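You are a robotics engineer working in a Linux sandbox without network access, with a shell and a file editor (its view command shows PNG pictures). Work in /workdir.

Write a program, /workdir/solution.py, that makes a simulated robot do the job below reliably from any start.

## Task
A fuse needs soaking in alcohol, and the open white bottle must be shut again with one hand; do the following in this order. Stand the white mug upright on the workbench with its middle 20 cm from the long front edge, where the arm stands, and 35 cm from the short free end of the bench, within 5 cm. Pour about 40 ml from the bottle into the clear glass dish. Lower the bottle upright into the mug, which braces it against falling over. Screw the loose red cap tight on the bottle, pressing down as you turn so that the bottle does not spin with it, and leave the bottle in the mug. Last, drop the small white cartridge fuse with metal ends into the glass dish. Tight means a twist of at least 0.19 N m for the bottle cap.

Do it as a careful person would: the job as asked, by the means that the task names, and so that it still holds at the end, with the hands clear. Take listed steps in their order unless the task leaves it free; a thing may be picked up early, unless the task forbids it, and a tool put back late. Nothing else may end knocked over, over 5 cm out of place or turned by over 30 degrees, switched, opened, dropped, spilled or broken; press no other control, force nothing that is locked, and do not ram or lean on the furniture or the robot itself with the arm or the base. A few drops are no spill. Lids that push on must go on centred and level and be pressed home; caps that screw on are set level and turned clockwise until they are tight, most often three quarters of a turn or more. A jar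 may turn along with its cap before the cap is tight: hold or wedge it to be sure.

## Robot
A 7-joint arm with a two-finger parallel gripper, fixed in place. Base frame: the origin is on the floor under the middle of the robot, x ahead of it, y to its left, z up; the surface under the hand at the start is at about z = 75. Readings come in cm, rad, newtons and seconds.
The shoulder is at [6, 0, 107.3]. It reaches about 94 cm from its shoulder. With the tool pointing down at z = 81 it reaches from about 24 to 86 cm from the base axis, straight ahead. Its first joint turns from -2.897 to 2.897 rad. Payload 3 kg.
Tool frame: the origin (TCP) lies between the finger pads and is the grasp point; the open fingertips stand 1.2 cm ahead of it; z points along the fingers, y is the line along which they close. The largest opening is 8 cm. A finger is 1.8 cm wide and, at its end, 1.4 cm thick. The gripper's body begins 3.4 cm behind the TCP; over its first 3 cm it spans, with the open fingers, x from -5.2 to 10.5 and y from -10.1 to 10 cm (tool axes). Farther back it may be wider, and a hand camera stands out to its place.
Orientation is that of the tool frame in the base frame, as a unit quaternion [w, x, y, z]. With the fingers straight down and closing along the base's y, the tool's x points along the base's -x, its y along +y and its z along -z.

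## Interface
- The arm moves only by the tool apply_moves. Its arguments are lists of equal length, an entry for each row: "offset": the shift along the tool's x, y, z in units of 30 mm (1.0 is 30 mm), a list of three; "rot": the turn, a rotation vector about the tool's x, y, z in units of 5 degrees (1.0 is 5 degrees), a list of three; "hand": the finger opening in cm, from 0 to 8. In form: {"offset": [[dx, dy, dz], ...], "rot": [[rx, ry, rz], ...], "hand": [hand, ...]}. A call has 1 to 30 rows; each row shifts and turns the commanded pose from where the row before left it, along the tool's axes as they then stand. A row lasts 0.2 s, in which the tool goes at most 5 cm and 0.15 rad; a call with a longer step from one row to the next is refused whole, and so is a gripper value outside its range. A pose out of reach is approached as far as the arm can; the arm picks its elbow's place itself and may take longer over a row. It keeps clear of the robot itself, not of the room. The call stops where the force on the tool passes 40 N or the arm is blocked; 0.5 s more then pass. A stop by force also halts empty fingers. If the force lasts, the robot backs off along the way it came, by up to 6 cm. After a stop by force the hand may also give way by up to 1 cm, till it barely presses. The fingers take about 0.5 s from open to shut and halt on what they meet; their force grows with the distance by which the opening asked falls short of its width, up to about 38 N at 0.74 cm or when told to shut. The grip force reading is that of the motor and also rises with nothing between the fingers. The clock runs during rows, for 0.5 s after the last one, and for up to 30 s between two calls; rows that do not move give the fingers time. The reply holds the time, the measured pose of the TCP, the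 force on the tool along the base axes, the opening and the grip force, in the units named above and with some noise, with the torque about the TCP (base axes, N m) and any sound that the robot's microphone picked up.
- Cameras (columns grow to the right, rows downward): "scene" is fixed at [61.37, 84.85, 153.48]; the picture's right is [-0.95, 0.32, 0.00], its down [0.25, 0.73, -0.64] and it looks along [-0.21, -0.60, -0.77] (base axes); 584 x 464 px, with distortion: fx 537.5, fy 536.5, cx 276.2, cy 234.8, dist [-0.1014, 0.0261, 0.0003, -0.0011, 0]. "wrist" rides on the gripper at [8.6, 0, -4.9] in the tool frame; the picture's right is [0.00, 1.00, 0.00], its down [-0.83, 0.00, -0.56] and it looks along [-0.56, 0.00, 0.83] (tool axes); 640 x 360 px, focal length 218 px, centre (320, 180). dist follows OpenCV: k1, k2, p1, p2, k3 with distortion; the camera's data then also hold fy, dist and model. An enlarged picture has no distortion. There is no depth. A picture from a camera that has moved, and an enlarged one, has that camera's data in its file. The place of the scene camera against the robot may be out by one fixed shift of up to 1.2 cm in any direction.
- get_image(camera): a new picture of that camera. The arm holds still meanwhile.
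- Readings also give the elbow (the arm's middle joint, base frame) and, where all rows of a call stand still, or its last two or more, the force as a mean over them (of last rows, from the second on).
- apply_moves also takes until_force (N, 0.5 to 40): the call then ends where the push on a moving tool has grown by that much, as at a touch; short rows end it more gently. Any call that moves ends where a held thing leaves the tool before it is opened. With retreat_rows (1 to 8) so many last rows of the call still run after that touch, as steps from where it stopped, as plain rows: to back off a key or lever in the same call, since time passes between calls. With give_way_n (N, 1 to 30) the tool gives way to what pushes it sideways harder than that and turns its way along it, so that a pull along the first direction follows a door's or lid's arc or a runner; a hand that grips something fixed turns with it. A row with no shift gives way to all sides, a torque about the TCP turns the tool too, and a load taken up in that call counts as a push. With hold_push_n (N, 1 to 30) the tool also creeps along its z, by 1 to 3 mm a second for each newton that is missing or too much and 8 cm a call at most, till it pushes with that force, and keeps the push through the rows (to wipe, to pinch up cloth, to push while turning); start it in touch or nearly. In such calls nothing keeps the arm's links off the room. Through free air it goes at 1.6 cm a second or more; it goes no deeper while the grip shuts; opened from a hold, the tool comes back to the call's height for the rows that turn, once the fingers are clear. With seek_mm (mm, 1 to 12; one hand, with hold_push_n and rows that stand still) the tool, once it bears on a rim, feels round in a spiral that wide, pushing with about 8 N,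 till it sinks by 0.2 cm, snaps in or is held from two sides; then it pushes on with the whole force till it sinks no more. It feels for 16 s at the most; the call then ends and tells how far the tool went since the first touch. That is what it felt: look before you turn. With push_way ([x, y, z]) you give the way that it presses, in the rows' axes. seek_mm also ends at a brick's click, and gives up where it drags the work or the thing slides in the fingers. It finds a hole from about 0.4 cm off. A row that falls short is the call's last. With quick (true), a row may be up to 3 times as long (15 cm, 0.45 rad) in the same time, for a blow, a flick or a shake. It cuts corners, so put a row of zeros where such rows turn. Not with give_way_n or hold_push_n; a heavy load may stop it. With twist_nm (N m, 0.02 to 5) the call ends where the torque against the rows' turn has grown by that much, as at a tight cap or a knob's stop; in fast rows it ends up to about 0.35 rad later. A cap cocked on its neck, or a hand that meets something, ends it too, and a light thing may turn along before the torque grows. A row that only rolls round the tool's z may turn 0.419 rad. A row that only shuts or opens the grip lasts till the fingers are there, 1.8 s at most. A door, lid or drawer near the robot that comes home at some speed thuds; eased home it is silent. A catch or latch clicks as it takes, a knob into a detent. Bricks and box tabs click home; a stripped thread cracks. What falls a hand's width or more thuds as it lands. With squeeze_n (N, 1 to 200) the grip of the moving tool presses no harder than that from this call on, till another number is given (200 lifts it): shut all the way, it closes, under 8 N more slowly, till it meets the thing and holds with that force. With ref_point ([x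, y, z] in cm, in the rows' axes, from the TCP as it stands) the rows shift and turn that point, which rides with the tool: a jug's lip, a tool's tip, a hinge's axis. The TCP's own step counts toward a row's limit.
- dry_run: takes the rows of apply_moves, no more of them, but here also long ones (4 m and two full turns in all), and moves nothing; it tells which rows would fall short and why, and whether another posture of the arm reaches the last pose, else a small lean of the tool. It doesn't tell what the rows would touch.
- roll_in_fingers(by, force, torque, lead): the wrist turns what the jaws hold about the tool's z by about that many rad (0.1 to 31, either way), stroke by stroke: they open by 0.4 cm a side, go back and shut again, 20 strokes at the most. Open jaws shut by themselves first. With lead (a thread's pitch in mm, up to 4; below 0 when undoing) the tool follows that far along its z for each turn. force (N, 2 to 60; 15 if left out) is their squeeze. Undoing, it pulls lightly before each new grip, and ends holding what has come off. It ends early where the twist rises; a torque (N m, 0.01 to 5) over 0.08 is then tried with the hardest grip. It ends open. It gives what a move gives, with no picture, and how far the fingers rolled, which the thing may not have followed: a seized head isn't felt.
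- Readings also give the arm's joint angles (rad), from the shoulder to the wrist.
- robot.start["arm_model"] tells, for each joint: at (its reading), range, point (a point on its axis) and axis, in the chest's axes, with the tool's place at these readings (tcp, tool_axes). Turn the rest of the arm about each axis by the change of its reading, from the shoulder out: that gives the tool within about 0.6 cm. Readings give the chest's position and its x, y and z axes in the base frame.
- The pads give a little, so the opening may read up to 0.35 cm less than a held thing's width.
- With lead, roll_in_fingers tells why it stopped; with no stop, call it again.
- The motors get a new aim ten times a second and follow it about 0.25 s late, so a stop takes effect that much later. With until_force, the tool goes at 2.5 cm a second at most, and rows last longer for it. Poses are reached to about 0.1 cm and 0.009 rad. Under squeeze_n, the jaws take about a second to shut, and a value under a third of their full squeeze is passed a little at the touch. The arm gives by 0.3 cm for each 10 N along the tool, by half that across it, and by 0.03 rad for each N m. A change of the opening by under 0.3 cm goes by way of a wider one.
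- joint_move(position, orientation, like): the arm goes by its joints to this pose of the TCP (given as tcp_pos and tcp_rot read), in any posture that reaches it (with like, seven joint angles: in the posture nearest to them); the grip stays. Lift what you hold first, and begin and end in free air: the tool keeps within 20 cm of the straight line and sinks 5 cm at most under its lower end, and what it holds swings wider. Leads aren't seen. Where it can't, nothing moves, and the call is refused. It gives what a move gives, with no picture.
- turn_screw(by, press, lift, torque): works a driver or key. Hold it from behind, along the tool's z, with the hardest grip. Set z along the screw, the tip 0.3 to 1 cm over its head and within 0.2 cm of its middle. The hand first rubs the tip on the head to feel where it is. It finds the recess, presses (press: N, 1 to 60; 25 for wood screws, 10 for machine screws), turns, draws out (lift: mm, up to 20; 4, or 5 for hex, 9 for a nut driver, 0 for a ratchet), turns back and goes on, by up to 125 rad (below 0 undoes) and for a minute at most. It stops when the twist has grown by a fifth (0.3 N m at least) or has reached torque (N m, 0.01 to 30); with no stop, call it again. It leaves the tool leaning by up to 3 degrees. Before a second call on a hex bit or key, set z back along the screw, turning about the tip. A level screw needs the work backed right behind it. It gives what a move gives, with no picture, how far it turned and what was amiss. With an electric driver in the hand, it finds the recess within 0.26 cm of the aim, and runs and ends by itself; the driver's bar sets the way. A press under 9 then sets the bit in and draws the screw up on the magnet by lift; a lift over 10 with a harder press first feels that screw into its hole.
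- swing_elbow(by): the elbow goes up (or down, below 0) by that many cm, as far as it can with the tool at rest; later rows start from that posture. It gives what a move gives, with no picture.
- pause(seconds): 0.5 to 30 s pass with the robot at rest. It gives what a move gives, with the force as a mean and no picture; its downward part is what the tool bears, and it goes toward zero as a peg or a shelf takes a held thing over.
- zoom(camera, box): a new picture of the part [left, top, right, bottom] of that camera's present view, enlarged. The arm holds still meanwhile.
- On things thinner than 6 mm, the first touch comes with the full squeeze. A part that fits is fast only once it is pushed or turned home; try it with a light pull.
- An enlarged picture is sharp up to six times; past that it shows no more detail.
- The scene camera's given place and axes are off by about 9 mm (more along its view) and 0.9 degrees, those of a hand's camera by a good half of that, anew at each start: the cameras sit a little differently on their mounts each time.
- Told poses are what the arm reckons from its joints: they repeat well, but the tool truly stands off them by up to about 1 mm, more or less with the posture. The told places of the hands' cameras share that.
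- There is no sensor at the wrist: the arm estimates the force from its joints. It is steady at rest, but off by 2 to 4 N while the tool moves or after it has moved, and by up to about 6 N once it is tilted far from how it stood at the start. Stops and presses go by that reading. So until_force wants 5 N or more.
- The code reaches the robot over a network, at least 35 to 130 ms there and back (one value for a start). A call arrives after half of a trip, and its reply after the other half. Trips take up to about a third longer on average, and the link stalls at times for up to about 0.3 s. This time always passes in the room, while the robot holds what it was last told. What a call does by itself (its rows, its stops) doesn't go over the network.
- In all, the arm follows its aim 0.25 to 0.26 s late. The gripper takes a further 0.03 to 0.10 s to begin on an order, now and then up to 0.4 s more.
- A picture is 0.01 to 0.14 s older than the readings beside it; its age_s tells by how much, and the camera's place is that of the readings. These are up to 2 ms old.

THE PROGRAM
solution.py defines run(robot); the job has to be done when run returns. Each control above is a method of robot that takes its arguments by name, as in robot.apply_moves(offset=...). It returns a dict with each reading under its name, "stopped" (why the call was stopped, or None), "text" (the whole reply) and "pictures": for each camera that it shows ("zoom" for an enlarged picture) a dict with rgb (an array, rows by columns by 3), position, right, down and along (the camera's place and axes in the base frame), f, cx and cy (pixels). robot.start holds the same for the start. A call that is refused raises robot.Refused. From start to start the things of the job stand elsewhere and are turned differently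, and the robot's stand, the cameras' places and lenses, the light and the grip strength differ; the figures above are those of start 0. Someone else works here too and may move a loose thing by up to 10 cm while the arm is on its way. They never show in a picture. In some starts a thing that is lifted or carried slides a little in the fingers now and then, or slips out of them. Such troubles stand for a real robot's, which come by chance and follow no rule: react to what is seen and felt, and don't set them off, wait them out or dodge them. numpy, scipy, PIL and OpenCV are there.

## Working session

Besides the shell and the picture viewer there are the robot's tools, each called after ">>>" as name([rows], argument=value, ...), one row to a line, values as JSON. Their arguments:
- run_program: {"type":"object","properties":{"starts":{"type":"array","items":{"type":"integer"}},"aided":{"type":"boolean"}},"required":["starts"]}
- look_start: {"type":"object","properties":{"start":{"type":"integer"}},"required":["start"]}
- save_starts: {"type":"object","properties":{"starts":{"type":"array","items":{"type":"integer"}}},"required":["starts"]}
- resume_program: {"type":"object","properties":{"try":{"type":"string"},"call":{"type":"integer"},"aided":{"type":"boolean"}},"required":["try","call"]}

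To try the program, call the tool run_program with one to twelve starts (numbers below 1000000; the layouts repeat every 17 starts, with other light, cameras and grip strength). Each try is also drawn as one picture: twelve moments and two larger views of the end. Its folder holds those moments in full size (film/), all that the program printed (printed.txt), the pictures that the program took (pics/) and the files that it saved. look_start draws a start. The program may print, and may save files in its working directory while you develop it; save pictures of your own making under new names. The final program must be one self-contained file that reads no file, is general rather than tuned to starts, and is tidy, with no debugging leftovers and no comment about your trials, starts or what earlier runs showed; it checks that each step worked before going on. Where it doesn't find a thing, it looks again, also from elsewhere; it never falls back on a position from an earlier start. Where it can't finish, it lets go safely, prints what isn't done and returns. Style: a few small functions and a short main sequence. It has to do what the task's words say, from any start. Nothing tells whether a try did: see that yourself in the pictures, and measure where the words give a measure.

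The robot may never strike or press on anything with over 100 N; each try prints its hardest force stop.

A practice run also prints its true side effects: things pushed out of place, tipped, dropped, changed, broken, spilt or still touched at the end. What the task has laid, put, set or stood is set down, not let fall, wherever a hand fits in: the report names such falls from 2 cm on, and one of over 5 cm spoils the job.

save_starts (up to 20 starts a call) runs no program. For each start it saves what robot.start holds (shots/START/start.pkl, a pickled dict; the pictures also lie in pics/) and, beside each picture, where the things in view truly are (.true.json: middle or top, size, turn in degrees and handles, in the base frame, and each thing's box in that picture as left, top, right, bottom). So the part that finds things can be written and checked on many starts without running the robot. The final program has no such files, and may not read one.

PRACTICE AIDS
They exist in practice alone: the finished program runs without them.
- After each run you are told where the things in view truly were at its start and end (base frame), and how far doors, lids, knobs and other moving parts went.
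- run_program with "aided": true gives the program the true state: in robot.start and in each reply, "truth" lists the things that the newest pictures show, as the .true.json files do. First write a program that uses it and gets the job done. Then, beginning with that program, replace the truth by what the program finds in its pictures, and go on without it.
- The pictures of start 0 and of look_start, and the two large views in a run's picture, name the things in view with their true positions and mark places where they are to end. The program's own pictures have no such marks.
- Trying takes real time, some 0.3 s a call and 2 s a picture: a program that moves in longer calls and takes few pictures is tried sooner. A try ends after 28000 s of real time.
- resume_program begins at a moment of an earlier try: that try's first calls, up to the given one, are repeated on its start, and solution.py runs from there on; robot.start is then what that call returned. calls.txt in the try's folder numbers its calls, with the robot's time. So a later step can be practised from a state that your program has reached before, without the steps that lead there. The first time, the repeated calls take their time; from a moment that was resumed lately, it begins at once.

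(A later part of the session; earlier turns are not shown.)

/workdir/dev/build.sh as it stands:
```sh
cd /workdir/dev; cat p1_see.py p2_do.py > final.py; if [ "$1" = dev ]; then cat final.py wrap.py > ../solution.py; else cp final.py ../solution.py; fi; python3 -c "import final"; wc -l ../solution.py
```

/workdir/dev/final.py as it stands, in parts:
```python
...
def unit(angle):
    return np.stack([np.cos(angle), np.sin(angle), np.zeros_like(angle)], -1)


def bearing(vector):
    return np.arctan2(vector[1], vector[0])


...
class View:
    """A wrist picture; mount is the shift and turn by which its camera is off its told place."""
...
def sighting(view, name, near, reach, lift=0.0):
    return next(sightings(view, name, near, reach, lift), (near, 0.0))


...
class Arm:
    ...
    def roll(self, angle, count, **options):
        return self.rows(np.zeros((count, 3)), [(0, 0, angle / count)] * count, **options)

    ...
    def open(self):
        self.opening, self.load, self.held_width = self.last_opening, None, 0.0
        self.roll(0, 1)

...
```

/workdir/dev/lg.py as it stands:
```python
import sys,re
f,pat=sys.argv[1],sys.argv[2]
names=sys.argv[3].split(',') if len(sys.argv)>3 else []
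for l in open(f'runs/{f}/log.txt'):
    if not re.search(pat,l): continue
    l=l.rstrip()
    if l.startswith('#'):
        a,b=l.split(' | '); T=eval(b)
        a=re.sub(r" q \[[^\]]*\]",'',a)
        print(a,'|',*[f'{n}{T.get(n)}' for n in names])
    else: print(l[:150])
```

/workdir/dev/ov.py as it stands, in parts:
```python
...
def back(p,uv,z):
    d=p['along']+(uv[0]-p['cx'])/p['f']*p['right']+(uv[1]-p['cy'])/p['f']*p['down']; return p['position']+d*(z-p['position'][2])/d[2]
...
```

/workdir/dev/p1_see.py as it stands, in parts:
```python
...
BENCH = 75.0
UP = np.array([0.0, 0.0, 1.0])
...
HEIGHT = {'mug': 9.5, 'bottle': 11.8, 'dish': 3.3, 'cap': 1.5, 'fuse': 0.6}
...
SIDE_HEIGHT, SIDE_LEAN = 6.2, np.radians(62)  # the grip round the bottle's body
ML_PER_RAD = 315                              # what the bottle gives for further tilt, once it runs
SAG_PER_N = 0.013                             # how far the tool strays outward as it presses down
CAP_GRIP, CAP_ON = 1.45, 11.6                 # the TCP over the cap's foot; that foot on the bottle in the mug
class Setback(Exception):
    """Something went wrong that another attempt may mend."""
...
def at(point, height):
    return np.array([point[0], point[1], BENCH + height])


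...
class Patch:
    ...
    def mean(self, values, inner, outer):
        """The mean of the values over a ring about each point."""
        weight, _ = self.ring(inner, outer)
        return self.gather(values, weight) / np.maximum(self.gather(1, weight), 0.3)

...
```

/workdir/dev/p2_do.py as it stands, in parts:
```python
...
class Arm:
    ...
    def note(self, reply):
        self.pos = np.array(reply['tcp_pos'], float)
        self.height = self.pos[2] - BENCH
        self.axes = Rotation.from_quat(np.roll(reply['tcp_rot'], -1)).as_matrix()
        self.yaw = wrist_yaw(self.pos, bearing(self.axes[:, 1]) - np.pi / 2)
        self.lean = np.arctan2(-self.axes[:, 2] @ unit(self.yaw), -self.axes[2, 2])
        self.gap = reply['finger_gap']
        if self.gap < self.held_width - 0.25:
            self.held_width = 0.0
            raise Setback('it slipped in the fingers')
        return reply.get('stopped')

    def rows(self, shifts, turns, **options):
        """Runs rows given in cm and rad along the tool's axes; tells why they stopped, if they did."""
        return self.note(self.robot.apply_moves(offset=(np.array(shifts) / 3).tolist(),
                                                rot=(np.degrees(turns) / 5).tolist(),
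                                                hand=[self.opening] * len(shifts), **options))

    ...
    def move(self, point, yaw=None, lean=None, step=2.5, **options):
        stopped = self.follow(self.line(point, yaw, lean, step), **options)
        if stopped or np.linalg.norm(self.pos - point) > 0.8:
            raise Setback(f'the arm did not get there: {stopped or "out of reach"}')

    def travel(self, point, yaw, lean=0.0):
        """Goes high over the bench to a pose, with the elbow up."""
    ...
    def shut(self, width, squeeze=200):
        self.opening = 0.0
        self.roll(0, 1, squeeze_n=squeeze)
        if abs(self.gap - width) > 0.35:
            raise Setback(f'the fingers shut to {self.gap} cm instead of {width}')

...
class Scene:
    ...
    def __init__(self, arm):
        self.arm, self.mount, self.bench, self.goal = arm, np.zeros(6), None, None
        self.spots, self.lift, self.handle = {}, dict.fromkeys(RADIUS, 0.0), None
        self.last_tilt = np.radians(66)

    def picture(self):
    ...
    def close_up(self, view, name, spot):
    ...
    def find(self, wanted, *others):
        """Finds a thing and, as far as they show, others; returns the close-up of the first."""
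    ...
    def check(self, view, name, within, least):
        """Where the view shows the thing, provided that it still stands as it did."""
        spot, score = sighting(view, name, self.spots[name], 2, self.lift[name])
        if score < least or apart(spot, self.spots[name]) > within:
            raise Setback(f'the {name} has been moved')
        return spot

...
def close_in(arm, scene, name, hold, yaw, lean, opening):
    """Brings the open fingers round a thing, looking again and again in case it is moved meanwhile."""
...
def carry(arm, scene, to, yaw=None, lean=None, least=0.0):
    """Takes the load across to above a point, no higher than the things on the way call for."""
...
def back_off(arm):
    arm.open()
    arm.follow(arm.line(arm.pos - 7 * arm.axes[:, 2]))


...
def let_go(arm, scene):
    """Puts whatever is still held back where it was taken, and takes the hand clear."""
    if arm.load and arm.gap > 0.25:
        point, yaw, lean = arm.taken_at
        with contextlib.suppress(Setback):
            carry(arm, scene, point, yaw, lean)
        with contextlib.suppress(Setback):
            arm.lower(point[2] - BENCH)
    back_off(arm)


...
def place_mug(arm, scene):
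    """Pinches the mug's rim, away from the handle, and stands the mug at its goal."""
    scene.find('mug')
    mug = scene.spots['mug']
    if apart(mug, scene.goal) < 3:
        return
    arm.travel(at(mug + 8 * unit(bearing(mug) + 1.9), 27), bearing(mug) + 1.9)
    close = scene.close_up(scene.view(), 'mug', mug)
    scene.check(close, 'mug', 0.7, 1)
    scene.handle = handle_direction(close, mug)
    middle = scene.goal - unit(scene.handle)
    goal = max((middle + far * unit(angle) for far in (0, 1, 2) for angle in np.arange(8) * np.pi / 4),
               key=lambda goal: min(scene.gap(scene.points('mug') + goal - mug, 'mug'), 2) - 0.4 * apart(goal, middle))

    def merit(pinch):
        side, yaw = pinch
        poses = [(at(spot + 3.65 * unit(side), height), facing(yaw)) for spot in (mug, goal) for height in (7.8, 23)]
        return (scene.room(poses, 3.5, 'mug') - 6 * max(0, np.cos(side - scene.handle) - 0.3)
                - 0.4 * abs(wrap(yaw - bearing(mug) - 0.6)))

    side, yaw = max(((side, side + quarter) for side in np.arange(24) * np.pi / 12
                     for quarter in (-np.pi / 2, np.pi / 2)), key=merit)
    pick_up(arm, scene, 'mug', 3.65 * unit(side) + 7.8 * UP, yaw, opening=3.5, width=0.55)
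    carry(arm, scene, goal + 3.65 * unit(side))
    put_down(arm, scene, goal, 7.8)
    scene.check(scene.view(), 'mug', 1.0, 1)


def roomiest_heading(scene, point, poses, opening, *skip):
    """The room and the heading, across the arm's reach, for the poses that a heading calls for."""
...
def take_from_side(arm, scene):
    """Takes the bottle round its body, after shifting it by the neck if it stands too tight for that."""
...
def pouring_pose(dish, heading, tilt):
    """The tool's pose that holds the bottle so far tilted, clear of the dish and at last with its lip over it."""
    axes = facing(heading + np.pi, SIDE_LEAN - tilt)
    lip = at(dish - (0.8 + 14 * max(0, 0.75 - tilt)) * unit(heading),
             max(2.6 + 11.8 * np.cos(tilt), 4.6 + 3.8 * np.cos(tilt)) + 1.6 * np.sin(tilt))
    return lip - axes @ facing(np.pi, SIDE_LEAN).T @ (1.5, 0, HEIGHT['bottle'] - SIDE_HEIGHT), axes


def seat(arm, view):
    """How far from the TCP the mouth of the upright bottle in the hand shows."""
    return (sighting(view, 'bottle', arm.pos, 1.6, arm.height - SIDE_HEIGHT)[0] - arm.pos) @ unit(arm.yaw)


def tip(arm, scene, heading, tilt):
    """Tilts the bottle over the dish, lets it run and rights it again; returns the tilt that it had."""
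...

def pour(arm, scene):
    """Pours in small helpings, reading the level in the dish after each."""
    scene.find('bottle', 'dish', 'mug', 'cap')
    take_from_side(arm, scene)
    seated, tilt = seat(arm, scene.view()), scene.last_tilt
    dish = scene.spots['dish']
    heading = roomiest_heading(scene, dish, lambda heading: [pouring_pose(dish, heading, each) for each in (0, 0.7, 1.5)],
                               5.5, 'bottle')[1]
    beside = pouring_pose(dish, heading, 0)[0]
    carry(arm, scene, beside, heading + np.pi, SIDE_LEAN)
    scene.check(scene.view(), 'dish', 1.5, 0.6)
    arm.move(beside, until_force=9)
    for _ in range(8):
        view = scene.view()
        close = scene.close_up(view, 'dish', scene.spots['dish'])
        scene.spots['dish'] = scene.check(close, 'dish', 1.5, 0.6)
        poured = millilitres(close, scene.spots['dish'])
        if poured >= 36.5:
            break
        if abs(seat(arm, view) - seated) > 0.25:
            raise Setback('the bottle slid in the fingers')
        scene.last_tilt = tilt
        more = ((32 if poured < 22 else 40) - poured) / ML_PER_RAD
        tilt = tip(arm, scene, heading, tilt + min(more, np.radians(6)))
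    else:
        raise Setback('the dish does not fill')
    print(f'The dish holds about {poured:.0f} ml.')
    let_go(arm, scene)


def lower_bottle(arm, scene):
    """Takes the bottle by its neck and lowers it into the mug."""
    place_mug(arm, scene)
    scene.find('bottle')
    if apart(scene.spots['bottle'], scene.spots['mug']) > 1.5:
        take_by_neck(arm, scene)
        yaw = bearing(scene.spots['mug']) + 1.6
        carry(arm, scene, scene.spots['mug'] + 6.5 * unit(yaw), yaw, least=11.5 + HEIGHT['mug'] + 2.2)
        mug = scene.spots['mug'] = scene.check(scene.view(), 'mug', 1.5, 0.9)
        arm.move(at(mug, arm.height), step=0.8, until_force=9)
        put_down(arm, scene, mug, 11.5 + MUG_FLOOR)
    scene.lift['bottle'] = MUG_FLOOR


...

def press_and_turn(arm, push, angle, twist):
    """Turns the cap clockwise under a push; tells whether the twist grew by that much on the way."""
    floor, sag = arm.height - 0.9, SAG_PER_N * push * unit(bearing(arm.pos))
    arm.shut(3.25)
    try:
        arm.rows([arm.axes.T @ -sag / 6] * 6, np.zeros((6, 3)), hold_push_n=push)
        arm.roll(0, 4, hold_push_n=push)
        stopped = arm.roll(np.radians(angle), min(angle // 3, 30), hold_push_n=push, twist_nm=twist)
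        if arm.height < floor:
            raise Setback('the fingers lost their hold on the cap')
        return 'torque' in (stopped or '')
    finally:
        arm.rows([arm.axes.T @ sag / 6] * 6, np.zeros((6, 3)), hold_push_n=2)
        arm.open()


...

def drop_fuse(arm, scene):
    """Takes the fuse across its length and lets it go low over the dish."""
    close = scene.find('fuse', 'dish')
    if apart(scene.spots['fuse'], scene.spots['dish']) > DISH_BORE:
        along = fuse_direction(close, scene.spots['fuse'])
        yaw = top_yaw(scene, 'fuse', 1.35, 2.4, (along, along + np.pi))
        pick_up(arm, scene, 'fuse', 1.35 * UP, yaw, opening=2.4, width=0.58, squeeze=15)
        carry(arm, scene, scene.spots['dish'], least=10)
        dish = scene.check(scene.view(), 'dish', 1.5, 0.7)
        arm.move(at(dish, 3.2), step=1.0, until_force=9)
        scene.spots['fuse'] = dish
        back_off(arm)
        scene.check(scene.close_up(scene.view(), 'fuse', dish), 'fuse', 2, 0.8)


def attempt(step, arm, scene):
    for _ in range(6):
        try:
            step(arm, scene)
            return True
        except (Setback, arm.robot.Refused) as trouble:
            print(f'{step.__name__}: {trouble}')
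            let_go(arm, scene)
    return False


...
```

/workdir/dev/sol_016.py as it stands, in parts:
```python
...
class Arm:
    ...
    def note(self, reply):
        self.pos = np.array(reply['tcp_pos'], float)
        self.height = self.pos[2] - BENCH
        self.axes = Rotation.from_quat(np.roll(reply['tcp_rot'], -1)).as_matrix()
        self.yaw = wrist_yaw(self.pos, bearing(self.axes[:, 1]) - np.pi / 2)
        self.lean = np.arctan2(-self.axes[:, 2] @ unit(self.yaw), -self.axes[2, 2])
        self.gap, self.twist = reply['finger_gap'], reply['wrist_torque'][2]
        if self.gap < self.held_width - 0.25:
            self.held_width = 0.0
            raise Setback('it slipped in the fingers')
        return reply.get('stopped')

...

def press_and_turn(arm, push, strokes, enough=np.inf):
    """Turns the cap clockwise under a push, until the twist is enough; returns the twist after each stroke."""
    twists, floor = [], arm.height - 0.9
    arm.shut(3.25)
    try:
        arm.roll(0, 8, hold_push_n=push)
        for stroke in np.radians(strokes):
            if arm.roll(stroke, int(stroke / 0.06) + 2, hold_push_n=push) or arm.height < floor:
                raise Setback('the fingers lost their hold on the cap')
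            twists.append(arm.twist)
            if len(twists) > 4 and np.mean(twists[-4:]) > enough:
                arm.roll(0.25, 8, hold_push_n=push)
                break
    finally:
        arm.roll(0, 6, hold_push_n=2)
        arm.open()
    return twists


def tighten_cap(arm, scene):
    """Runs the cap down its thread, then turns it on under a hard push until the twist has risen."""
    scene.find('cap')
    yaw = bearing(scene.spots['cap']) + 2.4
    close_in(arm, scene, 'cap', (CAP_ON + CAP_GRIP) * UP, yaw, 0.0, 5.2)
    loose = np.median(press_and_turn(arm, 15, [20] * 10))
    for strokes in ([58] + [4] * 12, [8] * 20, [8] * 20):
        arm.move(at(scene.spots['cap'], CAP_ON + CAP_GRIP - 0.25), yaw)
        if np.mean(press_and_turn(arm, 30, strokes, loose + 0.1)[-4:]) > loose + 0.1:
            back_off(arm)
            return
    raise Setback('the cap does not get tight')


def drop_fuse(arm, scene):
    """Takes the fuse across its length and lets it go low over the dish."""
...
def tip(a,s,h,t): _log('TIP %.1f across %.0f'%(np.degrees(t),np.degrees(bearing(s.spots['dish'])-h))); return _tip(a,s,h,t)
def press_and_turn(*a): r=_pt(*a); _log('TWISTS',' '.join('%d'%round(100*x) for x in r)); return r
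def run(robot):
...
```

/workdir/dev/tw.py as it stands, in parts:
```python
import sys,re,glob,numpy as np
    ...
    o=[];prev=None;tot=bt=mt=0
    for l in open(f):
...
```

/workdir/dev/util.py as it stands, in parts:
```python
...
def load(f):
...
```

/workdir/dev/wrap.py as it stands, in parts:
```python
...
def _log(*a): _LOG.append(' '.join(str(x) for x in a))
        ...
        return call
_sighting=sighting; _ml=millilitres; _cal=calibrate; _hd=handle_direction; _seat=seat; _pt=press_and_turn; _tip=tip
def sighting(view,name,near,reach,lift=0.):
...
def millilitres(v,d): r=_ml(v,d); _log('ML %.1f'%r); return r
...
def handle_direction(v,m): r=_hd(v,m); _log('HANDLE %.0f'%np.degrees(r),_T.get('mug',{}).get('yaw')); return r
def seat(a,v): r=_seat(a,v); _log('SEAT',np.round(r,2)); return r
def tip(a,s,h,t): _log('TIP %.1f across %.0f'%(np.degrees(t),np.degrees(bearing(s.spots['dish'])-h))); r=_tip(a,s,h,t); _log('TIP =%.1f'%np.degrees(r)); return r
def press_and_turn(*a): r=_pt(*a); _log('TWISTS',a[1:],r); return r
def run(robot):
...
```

View /workdir/pics/m.png

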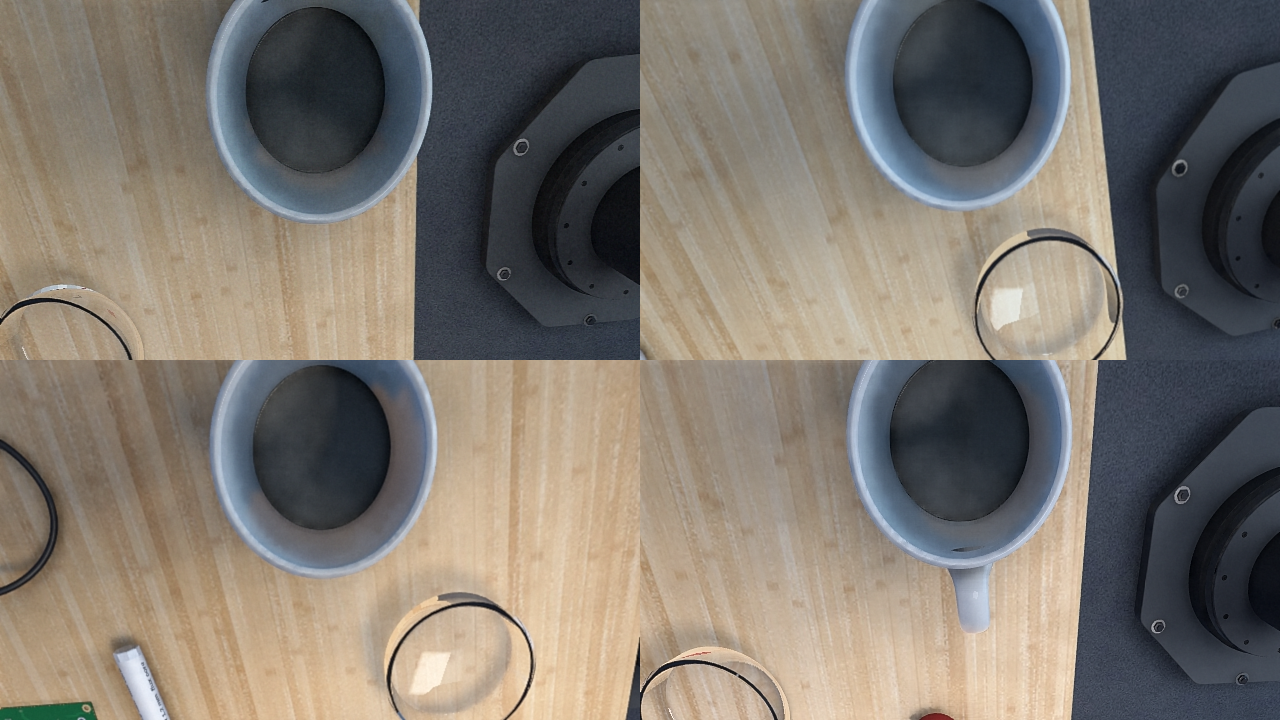

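```bash
cd /workdir; for s in 16 2; do grep -E "^SEE pour/seat|^PRINT pour" runs/020_start$s/log.txt | awk '{printf "%s/%s ", $5,$7}'; echo; done; python3 dev/lg.py 020_start2 "^#.*(pour/(carry|move)|let_go)" bottle | sed -E 's/ F .*\|//' | head -8;  python3 dev/lg.py 020_start4 "^#.*lower_bottle/carry" bottle | cut -c1-260|head -2; python3 dev/lg.py 020_start16 "^#.*press_and_turn" cap,bottle | sed -E 's/tighten_cap.press_and_turn.press_and_turn.//' | cut -c1-250; grep -h "press_and_turn" runs/020_start16/log.txt | grep -o "q \[[^]]*\]"
cd dev; cat > t5.py <<'E'
import pickle,sys
from final import *
for r in sys.argv[1:]:
    X=pickle.load(open(f'../runs/{r}/data.pkl','rb')); o=[]
    for d in X['pics']:
        if d['tag']=='pour/view':
            v=View(d['pic'],X['mount']); R=Rotation.from_quat(np.roll(d['q'],-1)).as_matrix(); yaw=bearing(R[:,1])-np.pi/2
            res=[(*sighting(v,'bottle',d['p'],2.5,d['p'][2]-75-6.2+dz)[::-1],dz) for dz in np.arange(-4,1,0.2)]
            sc,c,dz=max(res,key=lambda x:x[0]); t=d['T']['alcohol bottle']; rel=np.array(t['centre'])-d['p']
            o.append('dz %.1f s %.2f sc %.2f (true %.1f,%.1f t%d)'%(dz,(c-d['p'])@unit(yaw),sc,rel@unit(yaw),rel[2],t['tilt']))
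    print(r,*o,sep='\n  ')
E
python3 t5.py 020_start16 020_start2
```

```text
1.27/0.29 1.28/0.31 1.27/0.35 1.25/0.48 1.25/0.49 1.07/0.14 1.05/0.17 0.96/0.15 slid/the 1.27/0.26 did/get 1.27/0.34 in/fingers 1.26/0.26 1.28/0.30 
1.27/0.27 0.65/0.36 slid/the 1.25/0.27 1.27/0.27 1.28/0.25 1.26/0.32 1.25/0.26 
#31 let_go/back_off/open/roll 40.0 [54.15, -27.61, 89.86] bottle(74.2, 3.3, 80.9, 56.0, 0)
#32 let_go/back_off 41.1 [54.11, -27.59, 96.9] bottle(74.2, 3.3, 80.9, 56.0, 0)
#78 pour/carry/move 100.5 [74.1, 3.56, 83.65] bottle(74.2, 3.3, 83.3, 56.0, 0)
#79 pour/carry/move 102.0 [67.04, 0.47, 83.87] bottle(67.1, 0.2, 80.9, 46.0, 0)
#81 pour/move 102.9 [67.13, 0.48, 83.85] bottle(67.2, 0.1, 80.9, 46.0, 0)
#84 let_go/carry/move 103.9 [67.13, 0.48, 83.85] bottle(67.2, 0.1, 80.9, 46.0, 0)
#85 let_go/carry/move 105.3 [74.03, 3.54, 83.86] bottle(74.1, 3.2, 80.9, 53.0, 0)
#86 let_go/lower 106.4 [74.07, 3.57, 83.86] bottle(74.2, 3.2, 80.9, 54.0, 0)
#143 lower_bottle/carry/move 226.6 [38.97, 39.5, 97.83] F [1.0, -0.2, 0.0] tz 0.02 gap 0.0 27.8 stopped in row 8: the held thing left the tool; the commanded pose is   | bottle(39.1, 39.6, 80.9, -91.0, 0)
#163 lower_bottle/carry/move 247.1 [39.02, 39.54, 98.16] F [0.4, 0.0, -3.0] tz 0.0 gap 2.55 38.2   | bottle(39.1, 39.6, 92.6, -91.0, 0)
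#303 shut/roll 466.8 [36.92, 58.93, 88.05] F [-0.1, 1.8, -0.6] tz -0.08 gap 3.24 37.0   | cap(37.0, 58.9, 87.4, -72.0, 0) bottle(37.0, 58.9, 81.6, 40.0, 0)
#304 468.7 [36.9, 58.93, 88.04] F [-0.8, 1.6, 12.4] tz -0.06 gap 3.24 37.9   | cap(36.9, 58.9, 87.4, -72.0, 0) bottle(37.0, 58.9, 81.6, 40.0, 0)
#305 roll 470.2 [36.92, 58.93, 88.04] F [-0.4, 0.3, 14.6] tz -0.06 gap 3.24 37.7   | cap(37.0, 58.9, 87.4, -72.0, 0) bottle(37.0, 58.9, 81.6, 40.0, 0)
#306 roll 471.3 [36.9, 58.92, 88.04] F [0.0, 2.4, 0.3] tz 0.11 gap 3.24 38.1 stopped in row 3: the torque grew by the amount asked; the commanded p  | cap(36.9, 58.9, 87.4, -80.0, 0) bottle(37.0, 58.9, 81.6, 44.0, 0)
#307 473.1 [36.98, 59.07, 88.02] F [-0.9, 0.4, 2.9] tz 0.13 gap 3.24 38.2   | cap(37.0, 59.1, 87.4, -80.0, 0) bottle(37.0, 59.1, 81.6, 44.0, 0)
#308 open/roll 474.0 [36.98, 59.06, 87.92] F [1.0, 1.2, -0.6] tz 0.18 gap 5.22 0.1   | cap(37.0, 59.1, 87.4, -80.0, 0) bottle(37.0, 59.1, 81.6, 44.0, 0)
#310 shut/roll 476.7 [36.99, 59.06, 87.89] F [1.1, 1.0, -1.4] tz 0.14 gap 3.24 37.7   | cap(37.0, 59.1, 87.4, -80.0, 0) bottle(37.0, 59.1, 81.6, 43.0, 0)
#311 478.5 [37.0, 59.09, 87.87] F [-1.2, -0.4, 28.7] tz -0.06 gap 3.24 38.6   | cap(37.0, 59.1, 87.4, -80.0, 0) bottle(37.0, 59.1, 81.6, 43.0, 0)
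#312 roll 480.0 [37.0, 59.09, 87.86] F [0.1, 0.1, 30.2] tz -0.03 gap 3.24 37.4   | cap(37.0, 59.1, 87.4, -80.0, 0) bottle(37.0, 59.1, 81.6, 44.0, 0)
#313 roll 482.4 [37.08, 59.18, 87.87] F [0.4, 1.3, 1.7] tz 0.01 gap 3.24 37.7 stopped in row 5: the torque grew by the amount asked; the commanded p  | cap(37.1, 59.2, 87.4, -92.0, 0) bottle(37.1, 59.2, 81.6, 45.0, 0)
#314 484.2 [37.24, 59.45, 87.86] F [-1.2, 0.5, 0.6] tz -0.08 gap 3.24 38.1   | cap(37.3, 59.4, 87.4, -92.0, 0) bottle(37.3, 59.4, 81.6, 45.0, 0)
#315 open/roll 485.3 [37.24, 59.47, 87.67] F [0.4, 0.8, -1.1] tz -0.02 gap 5.25 0.0   | cap(37.2, 59.5, 87.4, -92.0, 0) bottle(37.2, 59.5, 81.6, 45.0, 0)
q [1.019, 0.581, 0.075, 1.749, -0.052, 0.813, -2.288]
q [1.018, 0.581, 0.079, 1.751, -0.056, 0.808, -2.285]
q [1.016, 0.581, 0.079, 1.752, -0.056, 0.808, -2.286]
q [1.03, 0.579, 0.065, 1.756, -0.045, 0.803, -2.162]
q [1.03, 0.585, 0.065, 1.745, -0.045, 0.812, -2.162]
q [1.03, 0.586, 0.065, 1.745, -0.045, 0.81, -2.162]
q [1.005, 0.588, 0.093, 1.745, -0.068, 0.808, -2.278]
q [1.004, 0.588, 0.094, 1.751, -0.073, 0.794, -2.272]
q [1.004, 0.588, 0.094, 1.752, -0.073, 0.792, -2.272]
q [1.03, 0.588, 0.065, 1.747, -0.054, 0.798, -2.075]
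q [1.03, 0.597, 0.065, 1.731, -0.056, 0.805, -2.073]
q [1.03, 0.6, 0.065, 1.731, -0.056, 0.803, -2.073]
020_start16
  dz 0.0 s -0.29 sc 1.27 (true -0.2,-0.3 t0)
  dz 0.0 s -0.29 sc 1.28 (true -0.2,-0.2 t0)
  dz 0.0 s -0.31 sc 1.28 (true -0.2,-0.2 t0)
  dz 0.0 s -0.35 sc 1.27 (true -0.3,-0.3 t0)
  dz -0.2 s -0.51 sc 1.26 (true -0.5,-0.5 t1)
  dz 0.0 s -0.49 sc 1.25 (true -0.5,-0.5 t1)
  dz -0.6 s -0.16 sc 1.27 (true -0.7,-0.8 t6)
  dz -0.6 s -0.18 sc 1.29 (true -0.8,-0.8 t6)
  dz -1.2 s 0.10 sc 1.22 (true -0.8,-0.8 t10)
  dz 0.0 s -0.26 sc 1.27 (true -0.2,-0.3 t0)
  dz -3.4 s -0.30 sc 1.30 (true -0.3,-3.6 t0)
  dz 0.0 s -0.34 sc 1.27 (true -0.3,-0.3 t0)
  dz -0.2 s -0.28 sc 1.28 (true -0.2,-0.3 t0)
  dz 0.0 s -0.26 sc 1.28 (true -0.3,-0.3 t1)
  dz 0.0 s -0.27 sc 1.28 (true -0.2,-0.3 t1)
  dz 0.0 s -0.26 sc 1.25 (true -0.2,-0.2 t0)
020_start2
  dz -0.2 s -0.30 sc 1.27 (true -0.3,-0.3 t0)
  dz -3.0 s -0.29 sc 1.29 (true -0.3,-3.0 t0)
  dz -2.8 s -0.32 sc 1.29 (true -0.4,-2.9 t0)
  dz -0.2 s -0.29 sc 1.28 (true -0.3,-0.4 t0)
  dz -0.2 s -0.29 sc 1.29 (true -0.3,-0.4 t0)
  dz -0.2 s -0.29 sc 1.29 (true -0.3,-0.3 t0)
  dz -0.2 s -0.28 sc 1.28 (true -0.3,-0.3 t0)
  dz -0.2 s -0.33 sc 1.27 (true -0.4,-0.4 t1)
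  dz -0.2 s -0.27 sc 1.27 (true -0.5,-0.4 t2)
  dz 0.0 s -0.21 sc 1.26 (true -0.4,-0.4 t2)
```

```bash
cd /workdir/dev; python3 - <<'E'
s=open('p2_do.py').read()
def rep(a,b):
    global s
    assert s.count(a)==1,a
    s=s.replace(a,b)
rep("arm.travel(at(mug + 8 * unit(bearing(mug) + 1.9), 27), bearing(mug) + 1.9)","arm.travel(at(mug + 6 * unit(bearing(mug) + 1.9), 25), bearing(mug) + 1.9, 0.4)")
rep("self.gap = reply['finger_gap']","self.gap, self.twist = reply['finger_gap'], reply['wrist_torque'][2]")
rep('''            self.held_width = 0.0
            raise Setback('it slipped in the fingers')''','''            load, self.load, self.held_width = self.load, None, 0.0
            raise Setback(f'the {load} slipped out of the fingers')''')
rep("if arm.load and arm.gap > 0.25:","if arm.load:")
rep("        self.last_tilt = np.radians(66)\n","        self.onsets = []  # the tilts at which, by each helping, the full bottle began to run\n")
a=s.index('def seat'); b=s.index('def tip')
s=s[:a]+'''def held_mouth(arm, view):
    """Where the mouth of the upright bottle in the hand is, by its place and size in the view."""
    lifts = np.arange(-0.4, arm.height - SIDE_HEIGHT + 0.7, 0.2)
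    spots, scores = zip(*(sighting(view, 'bottle', arm.pos, 1.6, lift) for lift in lifts))
    return at(spots[np.argmax(scores)], HEIGHT['bottle'] + lifts[np.argmax(scores)])


def check_seat(arm, view, seat):
    """Makes sure that the mouth is still at its seat in the tool frame."""
    mouth = held_mouth(arm, view)
    if np.linalg.norm(mouth - arm.pos - arm.axes @ seat) > 0.55:
        if mouth[2] < BENCH + HEIGHT['bottle'] + 0.5:
            arm.load = None  # it stands on the bench again
        raise Setback('the bottle slid in the fingers')


'''+s[b:]
a=s.index('def pour(arm'); b=s.index('def lower_bottle')
s=s[:a]+'''def fill(arm, scene, heading, seat):
    """Pours in helpings no larger than what is missing, and reads the level in the dish after each."""
    tilt, before = None, np.inf
    for _ in range(14):
        view = scene.view()
        close = scene.close_up(view, 'dish', scene.spots['dish'])
        scene.spots['dish'] = scene.check(close, 'dish', 1.5, 0.6)
        poured = millilitres(close, scene.spots['dish'])
        if poured >= 36.5:
            return poured
        check_seat(arm, view, seat)
        if tilt is None:
            tilt = min(scene.onsets, default=np.radians(72)) + poured / ML_PER_RAD - np.radians(4)
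        elif poured > before + 3:
            scene.onsets.append(tilt - poured / ML_PER_RAD)
        missing, before = (32 if poured < 22 else 40) - poured, poured
        tilt = tip(arm, scene, heading, tilt + np.clip(missing / ML_PER_RAD, np.radians(1), np.radians(5)))
    raise Setback('the dish does not fill')


def pour(arm, scene):
    """Takes the bottle beside the dish, pours and stands it back."""
    scene.find('bottle', 'dish', 'mug', 'cap')
    take_from_side(arm, scene)
    seat, dish = (held_mouth(arm, scene.view()) - arm.pos) @ arm.axes, scene.spots['dish']
    _, heading = roomiest_heading(scene, dish, lambda way: [pouring_pose(dish, way, tilt) for tilt in (0, 0.7, 1.5)],
                                  5.5, 'bottle')
    beside = pouring_pose(dish, heading, 0)[0]
    carry(arm, scene, beside, heading + np.pi, SIDE_LEAN)
    view = scene.view()
    check_seat(arm, view, seat)
    scene.check(view, 'dish', 1.5, 0.6)
    arm.move(beside, until_force=9)
    print(f'The dish holds about {fill(arm, scene, heading, seat):.0f} ml.')
    let_go(arm, scene)


'''+s[b:]
rep("tilt, before = None, np.inf","tilt = before = None")
a=s.index('def press_and_turn'); b=s.index('def drop_fuse')
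s=s[:a]+'''def press_and_turn(arm, push, strokes, enough=np.inf):
    """Turns the cap clockwise under a push, until the twist is enough; returns the twist after each stroke."""
    twists, floor, sag = [], arm.height - 0.9, SAG_PER_N * push * unit(bearing(arm.pos))
    arm.shut(3.25)
    try:
        arm.rows([-sag @ arm.axes / 8] * 8, np.zeros((8, 3)), hold_push_n=push)
        for stroke in np.radians(strokes):
            if arm.roll(stroke, int(stroke / 0.06) + 2, hold_push_n=push) or arm.height < floor:
                raise Setback('the fingers lost their hold on the cap')
            twists.append(arm.twist)
            if len(twists) > 4 and np.mean(twists[-4:]) > enough:
                arm.roll(0.25, 8, hold_push_n=push)
                break
    finally:
        arm.rows([sag @ arm.axes / 6] * 6, np.zeros((6, 3)), hold_push_n=2)
        arm.open()
    return twists


def tighten_cap(arm, scene):
    """Runs the cap down its thread, then turns it on under a hard push until the twist has risen."""
    scene.find('cap')
    yaw = bearing(scene.spots['cap']) + 2.4
    close_in(arm, scene, 'cap', (CAP_ON + CAP_GRIP) * UP, yaw, 0.0, 5.2)
    enough = np.median(press_and_turn(arm, 15, [20] * 10)) + 0.1
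    for strokes in ([58] + [4] * 12, [8] * 20, [8] * 20):
        arm.move(at(arm.pos, CAP_ON + CAP_GRIP - 0.25), yaw)
        if np.mean(press_and_turn(arm, 30, strokes, enough)[-4:]) > enough:
            back_off(arm)
            return
    raise Setback('the cap does not get tight')


'''+s[b:]
open('p2_do.py','w').write(s)
s=open('wrap.py').read()
rep("_log('TWISTS',a[1:],r)","_log('TWISTS',' '.join('%d'%round(100*x) for x in r))")
rep("_seat=seat","_seat=held_mouth")
rep("def seat(a,v): r=_seat(a,v); _log('SEAT',np.round(r,2)); return r","def held_mouth(a,v):\n    n=len(_LOG); r=_seat(a,v); del _LOG[n:]; _log('SEAT','%.2f,%.1f'%((r-a.pos)@unit(a.yaw),r[2]-a.pos[2]-5.6)); return r")
open('wrap.py','w').write(s)
E
sh build.sh dev; python3 t5.py 016_start13
```

```text
877 ../solution.py
016_start13
  dz -0.6 s -0.45 sc 1.07 (true -0.2,-0.3 t0)
  dz -0.4 s -0.39 sc 1.08 (true -0.2,-0.3 t0)
  dz -0.6 s -0.48 sc 1.07 (true -0.2,-0.2 t0)
  dz -0.2 s -0.33 sc 1.06 (true -0.2,-0.3 t0)
  dz -0.2 s -0.39 sc 1.08 (true -0.2,-0.3 t0)
  dz -0.2 s -0.36 sc 1.08 (true -0.3,-0.3 t1)
  dz -0.2 s -0.37 sc 1.08 (true -0.3,-0.3 t0)
```

```bash
cd /workdir/dev; sed -i 's/    for _ in range(6):\n        try:/X/' p2_do.py; python3 - <<'E'
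s=open('p2_do.py').read()
s=s.replace("    for _ in range(6):\n        try:","    for _ in range(8):\n        try:")
open('p2_do.py','w').write(s)
E
sh build.sh dev; cp ../solution.py sol_021.py; cat > tw.py <<'E'
import sys,re,glob,numpy as np
for f in sorted(glob.glob(f'runs/{sys.argv[1]}/log.txt')):
    o=[];prev=None;tot=bt=mt=0;Fm=0;offm=0;zs=[]
    for l in open(f):
        if l.startswith('#') and 'press_and_turn' in l and 'shut' not in l and 'open' not in l:
            a,b=l.split(' | ');T=eval(b)
            if 'cap' not in T: continue
            c,b,m=T['cap'],T['bottle'],T['mug']
            if prev:
                dc=(prev[0]-c[3]+40)%360-40; db=(prev[1]-b[3]+40)%360-40; tot+=dc-db; bt+=db; mt+=(prev[2]-m[3]+40)%360-40
            prev=(c[3],b[3],m[3]); zs.append(float(re.search(r'\[[^\]]*, ([\d.]+)\]',l)[1])); F=eval(re.search(r'F (\[[^\]]*\])',l)[1])
            ax=np.array(m[:2])-1.9*np.array([np.cos(np.radians(m[3])),np.sin(np.radians(m[3]))])
            Fm=max(Fm,np.hypot(*F[:2])); offm=max(offm,np.linalg.norm(ax-b[:2])); o.append(tot)
    if o: print(f.split('/')[1],'rel',o[-8:],'bottle spin',bt,'mug spin',mt,'side F %.0f off %.1f zmin %.2f'%(Fm,offm,min(zs)))
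E
```

```text
877 ../solution.py
```

>>> run_program(starts=[16,6,7,9,12,14,3], aided=true)

```text
start 16: the program ran to its end; ended at 427 s after 285 calls; force stops 0; side effects: none; picture: runs/021_start16/film.png
truly, at the start (base frame, cm): mug middle [72.6, 18.7, 79.7], turned -78.0 degrees; workbench top top [87.7, 38.2, 75.0], turned -135.0 degrees; alcohol bottle middle [49.1, 55.0, 80.9], turned -65.0 degrees; glass dish middle [59.6, 24.7, 76.6], turned 57.0 degrees; cartridge fuse middle [38.9, 41.7, 75.3], turned -135.0 degrees
truly, at the end (base frame, cm): mug middle [36.0, 59.6, 79.7], turned -81.0 degrees; workbench top top [87.7, 38.2, 75.0], turned -135.0 degrees; alcohol bottle middle [35.7, 61.1, 81.6], turned 24.0 degrees; glass dish middle [59.6, 24.7, 76.6], turned 57.0 degrees; solder wire dispenser middle [71.6, 39.5, 75.8], turned 47.0 degrees; sensor board middle [77.8, 45.3, 75.6], turned -51.0 degrees; controller board middle [68.6, 54.4, 75.8], turned -38.0 degrees; soldering iron cord middle [92.6, 30.6, 75.7]; fume extractor switch middle [89.5, 52.3, 88.3], turned to -12.0 degrees (shut -12.0, open 12.0); soldering iron middle [93.1, 45.1, 79.4], turned -45.0 degrees
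truly, parts that move: fume extractor switch turns from -12 (shut) to 12 (open) degrees: -12 at the start, -12 to -12 on the way, -12 at the end; extractor rotor turns from 0 (shut) to 360 (open) degrees: 0 at the start, 0 to 0 on the way, 0 at the end
pour: the bottle slipped out of the fingers
The dish holds about 38 ml.
lower_bottle: the bottle slipped out of the fingers
All done.

start 6: the program ran to its end; ended at 414 s after 281 calls; force stops 0; side effects: none; picture: runs/021_start6/film.png
truly, at the start (base frame, cm): mug middle [54.6, -19.4, 79.7], turned 93.0 degrees; workbench top top [89.0, -25.0, 75.0], turned -180.0 degrees; alcohol bottle middle [64.8, 15.2, 80.9], turned 27.0 degrees; glass dish middle [70.3, -7.8, 76.6], turned -7.0 degrees; cartridge fuse middle [57.0, 12.0, 75.3], turned 180.0 degrees
truly, at the end (base frame, cm): mug middle [67.1, 27.6, 79.7], turned 91.0 degrees; workbench top top [89.0, -25.0, 75.0], turned -180.0 degrees; alcohol bottle middle [66.7, 26.0, 81.6], turned 79.0 degrees; glass dish middle [70.3, -7.8, 76.6], turned -6.0 degrees; cartridge fuse middle [57.0, 12.0, 75.3], turned 180.0 degrees; controller board middle [87.0, 0.0, 75.8], turned -83.0 degrees; fume extractor switch middle [100.3, -16.3, 88.3], turned to -12.0 degrees (shut -12.0, open 12.0); fume extractor middle [103.5, -12.0, 82.4], turned -90.0 degrees; antistatic brush middle [97.2, 11.0, 75.6], turned -172.0 degrees; extractor rotor middle [102.8, -12.0, 81.5], turned to 0.0 degrees (shut 0.0, open 360.0); sensor board middle [87.0, -13.0, 75.6], turned -96.0 degrees; cross screwdriver middle [89.0, 18.5, 76.5], turned -175.0 degrees; solder wire dispenser middle [78.6, -12.7, 75.8], turned 2.0 degrees; bottle cap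 middle [66.7, 26.0, 87.1], turned -78.0 degrees; soldering iron middle [97.8, -23.9, 79.4], turned -90.0 degrees; soldering iron stand middle [100.5, -24.0, 77.9], turned 180.0 degrees
truly, parts that move: extractor rotor turns from 0 (shut) to 360 (open) degrees: 0 at the start, 0 to 0 on the way, 0 at the end; fume extractor switch turns from -12 (shut) to 12 (open) degrees: -12 at the start, -12 to -12 on the way, -12 at the end
The dish holds about 42 ml.
drop_fuse: the arm did not get there: out of reach
drop_fuse: the arm did not get there: out of reach
drop_fuse: the arm did not get there: out of reach
drop_fuse: the arm did not get there: out of reach
drop_fuse: the arm did not get there: out of reach
drop_fuse: the arm did not get there: out of reach
drop_fuse: the arm did not get there: out of reach
drop_fuse: the arm did not get there: out of reach
Not done: drop_fuse

start 7: the program ran to its end; ended at 353 s after 354 calls; force stops 0; side effects: spilled 71 ml or g; something was spilt; picture: runs/021_start7/film.png
truly, at the start (base frame, cm): mug middle [58.9, 19.9, 79.7], turned -79.0 degrees; workbench top top [77.1, 41.7, 75.0], turned -135.0 degrees; alcohol bottle middle [38.4, 49.6, 80.9], turned 175.0 degrees; glass dish middle [49.0, 39.5, 76.6], turned -14.0 degrees; cartridge fuse middle [28.3, 45.3, 75.3], turned -135.0 degrees; bottle cap middle [40.3, 33.2, 75.7], turned -135.0 degrees
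truly, at the end (base frame, cm): mug middle [25.6, 62.7, 79.7], turned -71.0 degrees; workbench top top [77.1, 41.7, 75.0], turned -135.0 degrees; alcohol bottle middle [34.0, 56.8, 77.8], turned -149.0 degrees; glass dish middle [49.0, 39.5, 76.6], turned -14.0 degrees; cartridge fuse middle [28.3, 45.3, 75.3], turned -135.0 degrees
truly, parts that move: extractor rotor turns from 0 (shut) to 360 (open) degrees: 0 at the start, 0 to 0 on the way, 0 at the end; temperature knob turns from 0 (shut) to 240 (open) degrees: 0 at the start, 0 to 0 on the way, 0 at the end; fume extractor switch turns from -12 (shut) to 12 (open) degrees: -12 at the start, -12 to -12 on the way, -12 at the end
place_mug: the mug met something on its way down
pour: the bottle is not to be seen
pour: the bottle is not to be seen
pour: the bottle is not to be seen
pour: the bottle is not to be seen
pour: the bottle is not to be seen
pour: the bottle is not to be seen
pour: the bottle is not to be seen
pour: the bottle is not to be seen
Not done: pour, lower_bottle, set_cap, tighten_cap, drop_fuse

start 9: the program ran to its end; ended at 362 s after 244 calls; force stops 0; side effects: none; picture: runs/021_start9/film.png
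truly, at the start (base frame, cm): mug middle [72.7, 22.2, 79.7], turned 131.0 degrees; workbench top top [87.7, 38.2, 75.0], turned -135.0 degrees; alcohol bottle middle [58.5, 48.7, 80.9], turned 82.0 degrees; glass dish middle [46.7, 37.9, 76.6], turned 124.0 degrees; cartridge fuse middle [38.9, 41.7, 75.3], turned -135.0 degrees
truly, at the end (base frame, cm): mug middle [35.9, 60.1, 79.7], turned 128.0 degrees; workbench top top [87.7, 38.2, 75.0], turned -135.0 degrees; alcohol bottle middle [37.1, 58.5, 81.6], turned 151.0 degrees; glass dish middle [46.7, 37.9, 76.6], turned 124.0 degrees; bottle cap middle [37.1, 58.5, 87.1], turned -59.0 degrees; solder wire dispenser middle [71.6, 39.5, 75.8], turned 47.0 degrees; controller board middle [68.6, 54.5, 75.8], turned -38.0 degrees; sensor board middle [77.8, 45.3, 75.6], turned -51.0 degrees; cross screwdriver middle [56.9, 69.0, 76.5], turned -130.0 degrees; antistatic brush middle [68.0, 69.5, 75.6], turned -127.0 degrees
truly, parts that move: fume extractor switch turns from -12 (shut) to 12 (open) degrees: -12 at the start, -12 to -12 on the way, -12 at the end; extractor rotor turns from 0 (shut) to 360 (open) degrees: 0 at the start, 0 to 0 on the way, 0 at the end; temperature knob turns from 0 (shut) to 240 (open) degrees: 0 at the start, 0 to 0 on the way, 0 at the end; soldering station switch turns from -12 (shut) to 12 (open) degrees: -12 at the start, -12 to -12 on the way, -12 at the end
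place_mug: the mug has been moved
The dish holds about 44 ml.
All done.

start 12: the program ran to its end; ended at 380 s after 241 calls; force stops 0; side effects: none; picture: runs/021_start12/film.png
truly, at the start (base frame, cm): mug middle [70.3, 25.6, 79.7], turned -47.0 degrees; alcohol bottle middle [44.7, 60.2, 80.9], turned 174.0 degrees; glass dish middle [63.7, 41.1, 76.6], turned -102.0 degrees; cartridge fuse middle [38.9, 48.8, 75.3], turned -135.0 degrees; bottle cap middle [50.9, 36.8, 75.7], turned -135.0 degrees
truly, at the end (base frame, cm): mug middle [35.4, 66.0, 79.7], turned -48.0 degrees; alcohol bottle middle [33.9, 67.4, 81.6], turned -116.0 degrees; glass dish middle [63.7, 41.1, 76.6], turned -102.0 degrees; solder wire dispenser middle [71.6, 46.5, 75.8], turned 47.0 degrees; sensor board middle [77.8, 52.3, 75.6], turned -51.0 degrees; controller board middle [68.6, 61.5, 75.8], turned -38.0 degrees; extractor rotor middle [88.2, 64.2, 81.5], turned to 0.0 degrees (shut 0.0, open 360.0); fume extractor middle [88.7, 64.7, 82.4], turned -45.0 degrees; bottle cap middle [33.9, 67.4, 87.1], turned -29.0 degrees; soldering iron stand middle [95.1, 54.1, 77.9], turned -135.0 degrees; antistatic brush middle [68.0, 76.5, 75.6], turned -127.0 degrees; cross screwdriver middle [56.9, 76.0, 76.5], turned -130.0 degrees
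truly, parts that move: extractor rotor turns from 0 (shut) to 360 (open) degrees: 0 at the start, 0 to 0 on the way, 0 at the end; temperature knob turns from 0 (shut) to 240 (open) degrees: 0 at the start, 0 to 0 on the way, 0 at the end; fume extractor switch turns from -12 (shut) to 12 (open) degrees: -12 at the start, -12 to -12 on the way, -12 at the end
The dish holds about 39 ml.
All done.

start 14: the program ran to its end; ended at 337 s after 222 calls; force stops 0; side effects: none; picture: runs/021_start14/film.png
truly, at the start (base frame, cm): mug middle [56.4, 16.1, 79.7], turned -66.0 degrees; workbench top top [80.6, 38.2, 75.0], turned -135.0 degrees; alcohol bottle middle [45.9, 43.1, 80.9], turned -47.0 degrees; glass dish middle [59.8, 31.8, 76.6], turned -80.0 degrees; cartridge fuse middle [31.8, 41.7, 75.3], turned -135.0 degrees
truly, at the end (base frame, cm): mug middle [29.2, 58.9, 79.7], turned -66.0 degrees; workbench top top [80.6, 38.2, 75.0], turned -135.0 degrees; alcohol bottle middle [28.4, 60.6, 81.6], turned 24.0 degrees; glass dish middle [59.8, 31.8, 76.6], turned -80.0 degrees; solder wire dispenser middle [64.6, 39.5, 75.8], turned 47.0 degrees; sensor board middle [70.7, 45.3, 75.6], turned -51.0 degrees; fume extractor switch middle [82.4, 52.3, 88.3], turned to -12.0 degrees (shut -12.0, open 12.0); controller board middle [61.5, 54.5, 75.8], turned -38.0 degrees; soldering iron middle [86.0, 45.1, 79.4], turned -45.0 degrees; soldering iron cord middle [85.5, 30.7, 75.7]; extractor rotor middle [81.2, 57.2, 81.5], turned to 0.0 degrees (shut 0.0, open 360.0); fume extractor middle [81.7, 57.6, 82.4], turned -45.0 degrees; soldering iron stand middle [88.0, 47.0, 77.9], turned -135.0 degrees; antistatic brush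 middle [60.9, 69.5, 75.6], turned -127.0 degrees; bottle cap middle [28.4, 60.6, 87.1], turned -27.0 degrees
truly, parts that move: fume extractor switch turns from -12 (shut) to 12 (open) degrees: -12 at the start, -12 to -12 on the way, -12 at the end; extractor rotor turns from 0 (shut) to 360 (open) degrees: 0 at the start, 0 to 0 on the way, 0 at the end
The dish holds about 41 ml.
All done.

start 3: the program ran to its end; ended at 342 s after 223 calls; force stops 0; side effects: none; picture: runs/021_start3/film.png
truly, at the start (base frame, cm): mug middle [54.7, 16.7, 79.7], turned -44.0 degrees; workbench top top [80.6, 38.2, 75.0], turned -135.0 degrees; alcohol bottle middle [50.3, 45.9, 80.9], turned -27.0 degrees; glass dish middle [54.0, 34.9, 76.6], turned 160.0 degrees; cartridge fuse middle [31.8, 41.7, 75.3], turned -135.0 degrees; bottle cap middle [43.8, 29.7, 75.7], turned -135.0 degrees
truly, at the end (base frame, cm): mug middle [29.4, 59.4, 79.7], turned -44.0 degrees; workbench top top [80.6, 38.2, 75.0], turned -135.0 degrees; alcohol bottle middle [28.2, 60.6, 81.6], turned 44.0 degrees; glass dish middle [54.0, 34.9, 76.6], turned 160.0 degrees; solder wire dispenser middle [64.6, 39.5, 75.8], turned 47.0 degrees; sensor board middle [70.7, 45.3, 75.6], turned -51.0 degrees; controller board middle [61.5, 54.4, 75.8], turned -38.0 degrees; bottle cap middle [28.2, 60.6, 87.1], turned 3.0 degrees; extractor rotor middle [81.2, 57.1, 81.5], turned to 0.0 degrees (shut 0.0, open 360.0); fume extractor middle [81.7, 57.6, 82.4], turned -45.0 degrees; soldering iron cord middle [85.5, 30.6, 75.7]; antistatic brush middle [60.9, 69.5, 75.6], turned -127.0 degrees; cross screwdriver middle [49.9, 68.9, 76.5], turned -130.0 degrees
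truly, parts that move: extractor rotor turns from 0 (shut) to 360 (open) degrees: 0 at the start, 0 to 0 on the way, 0 at the end; fume extractor switch turns from -12 (shut) to 12 (open) degrees: -12 at the start, -12 to -12 on the way, -12 at the end
The dish holds about 40 ml.
All done.
```

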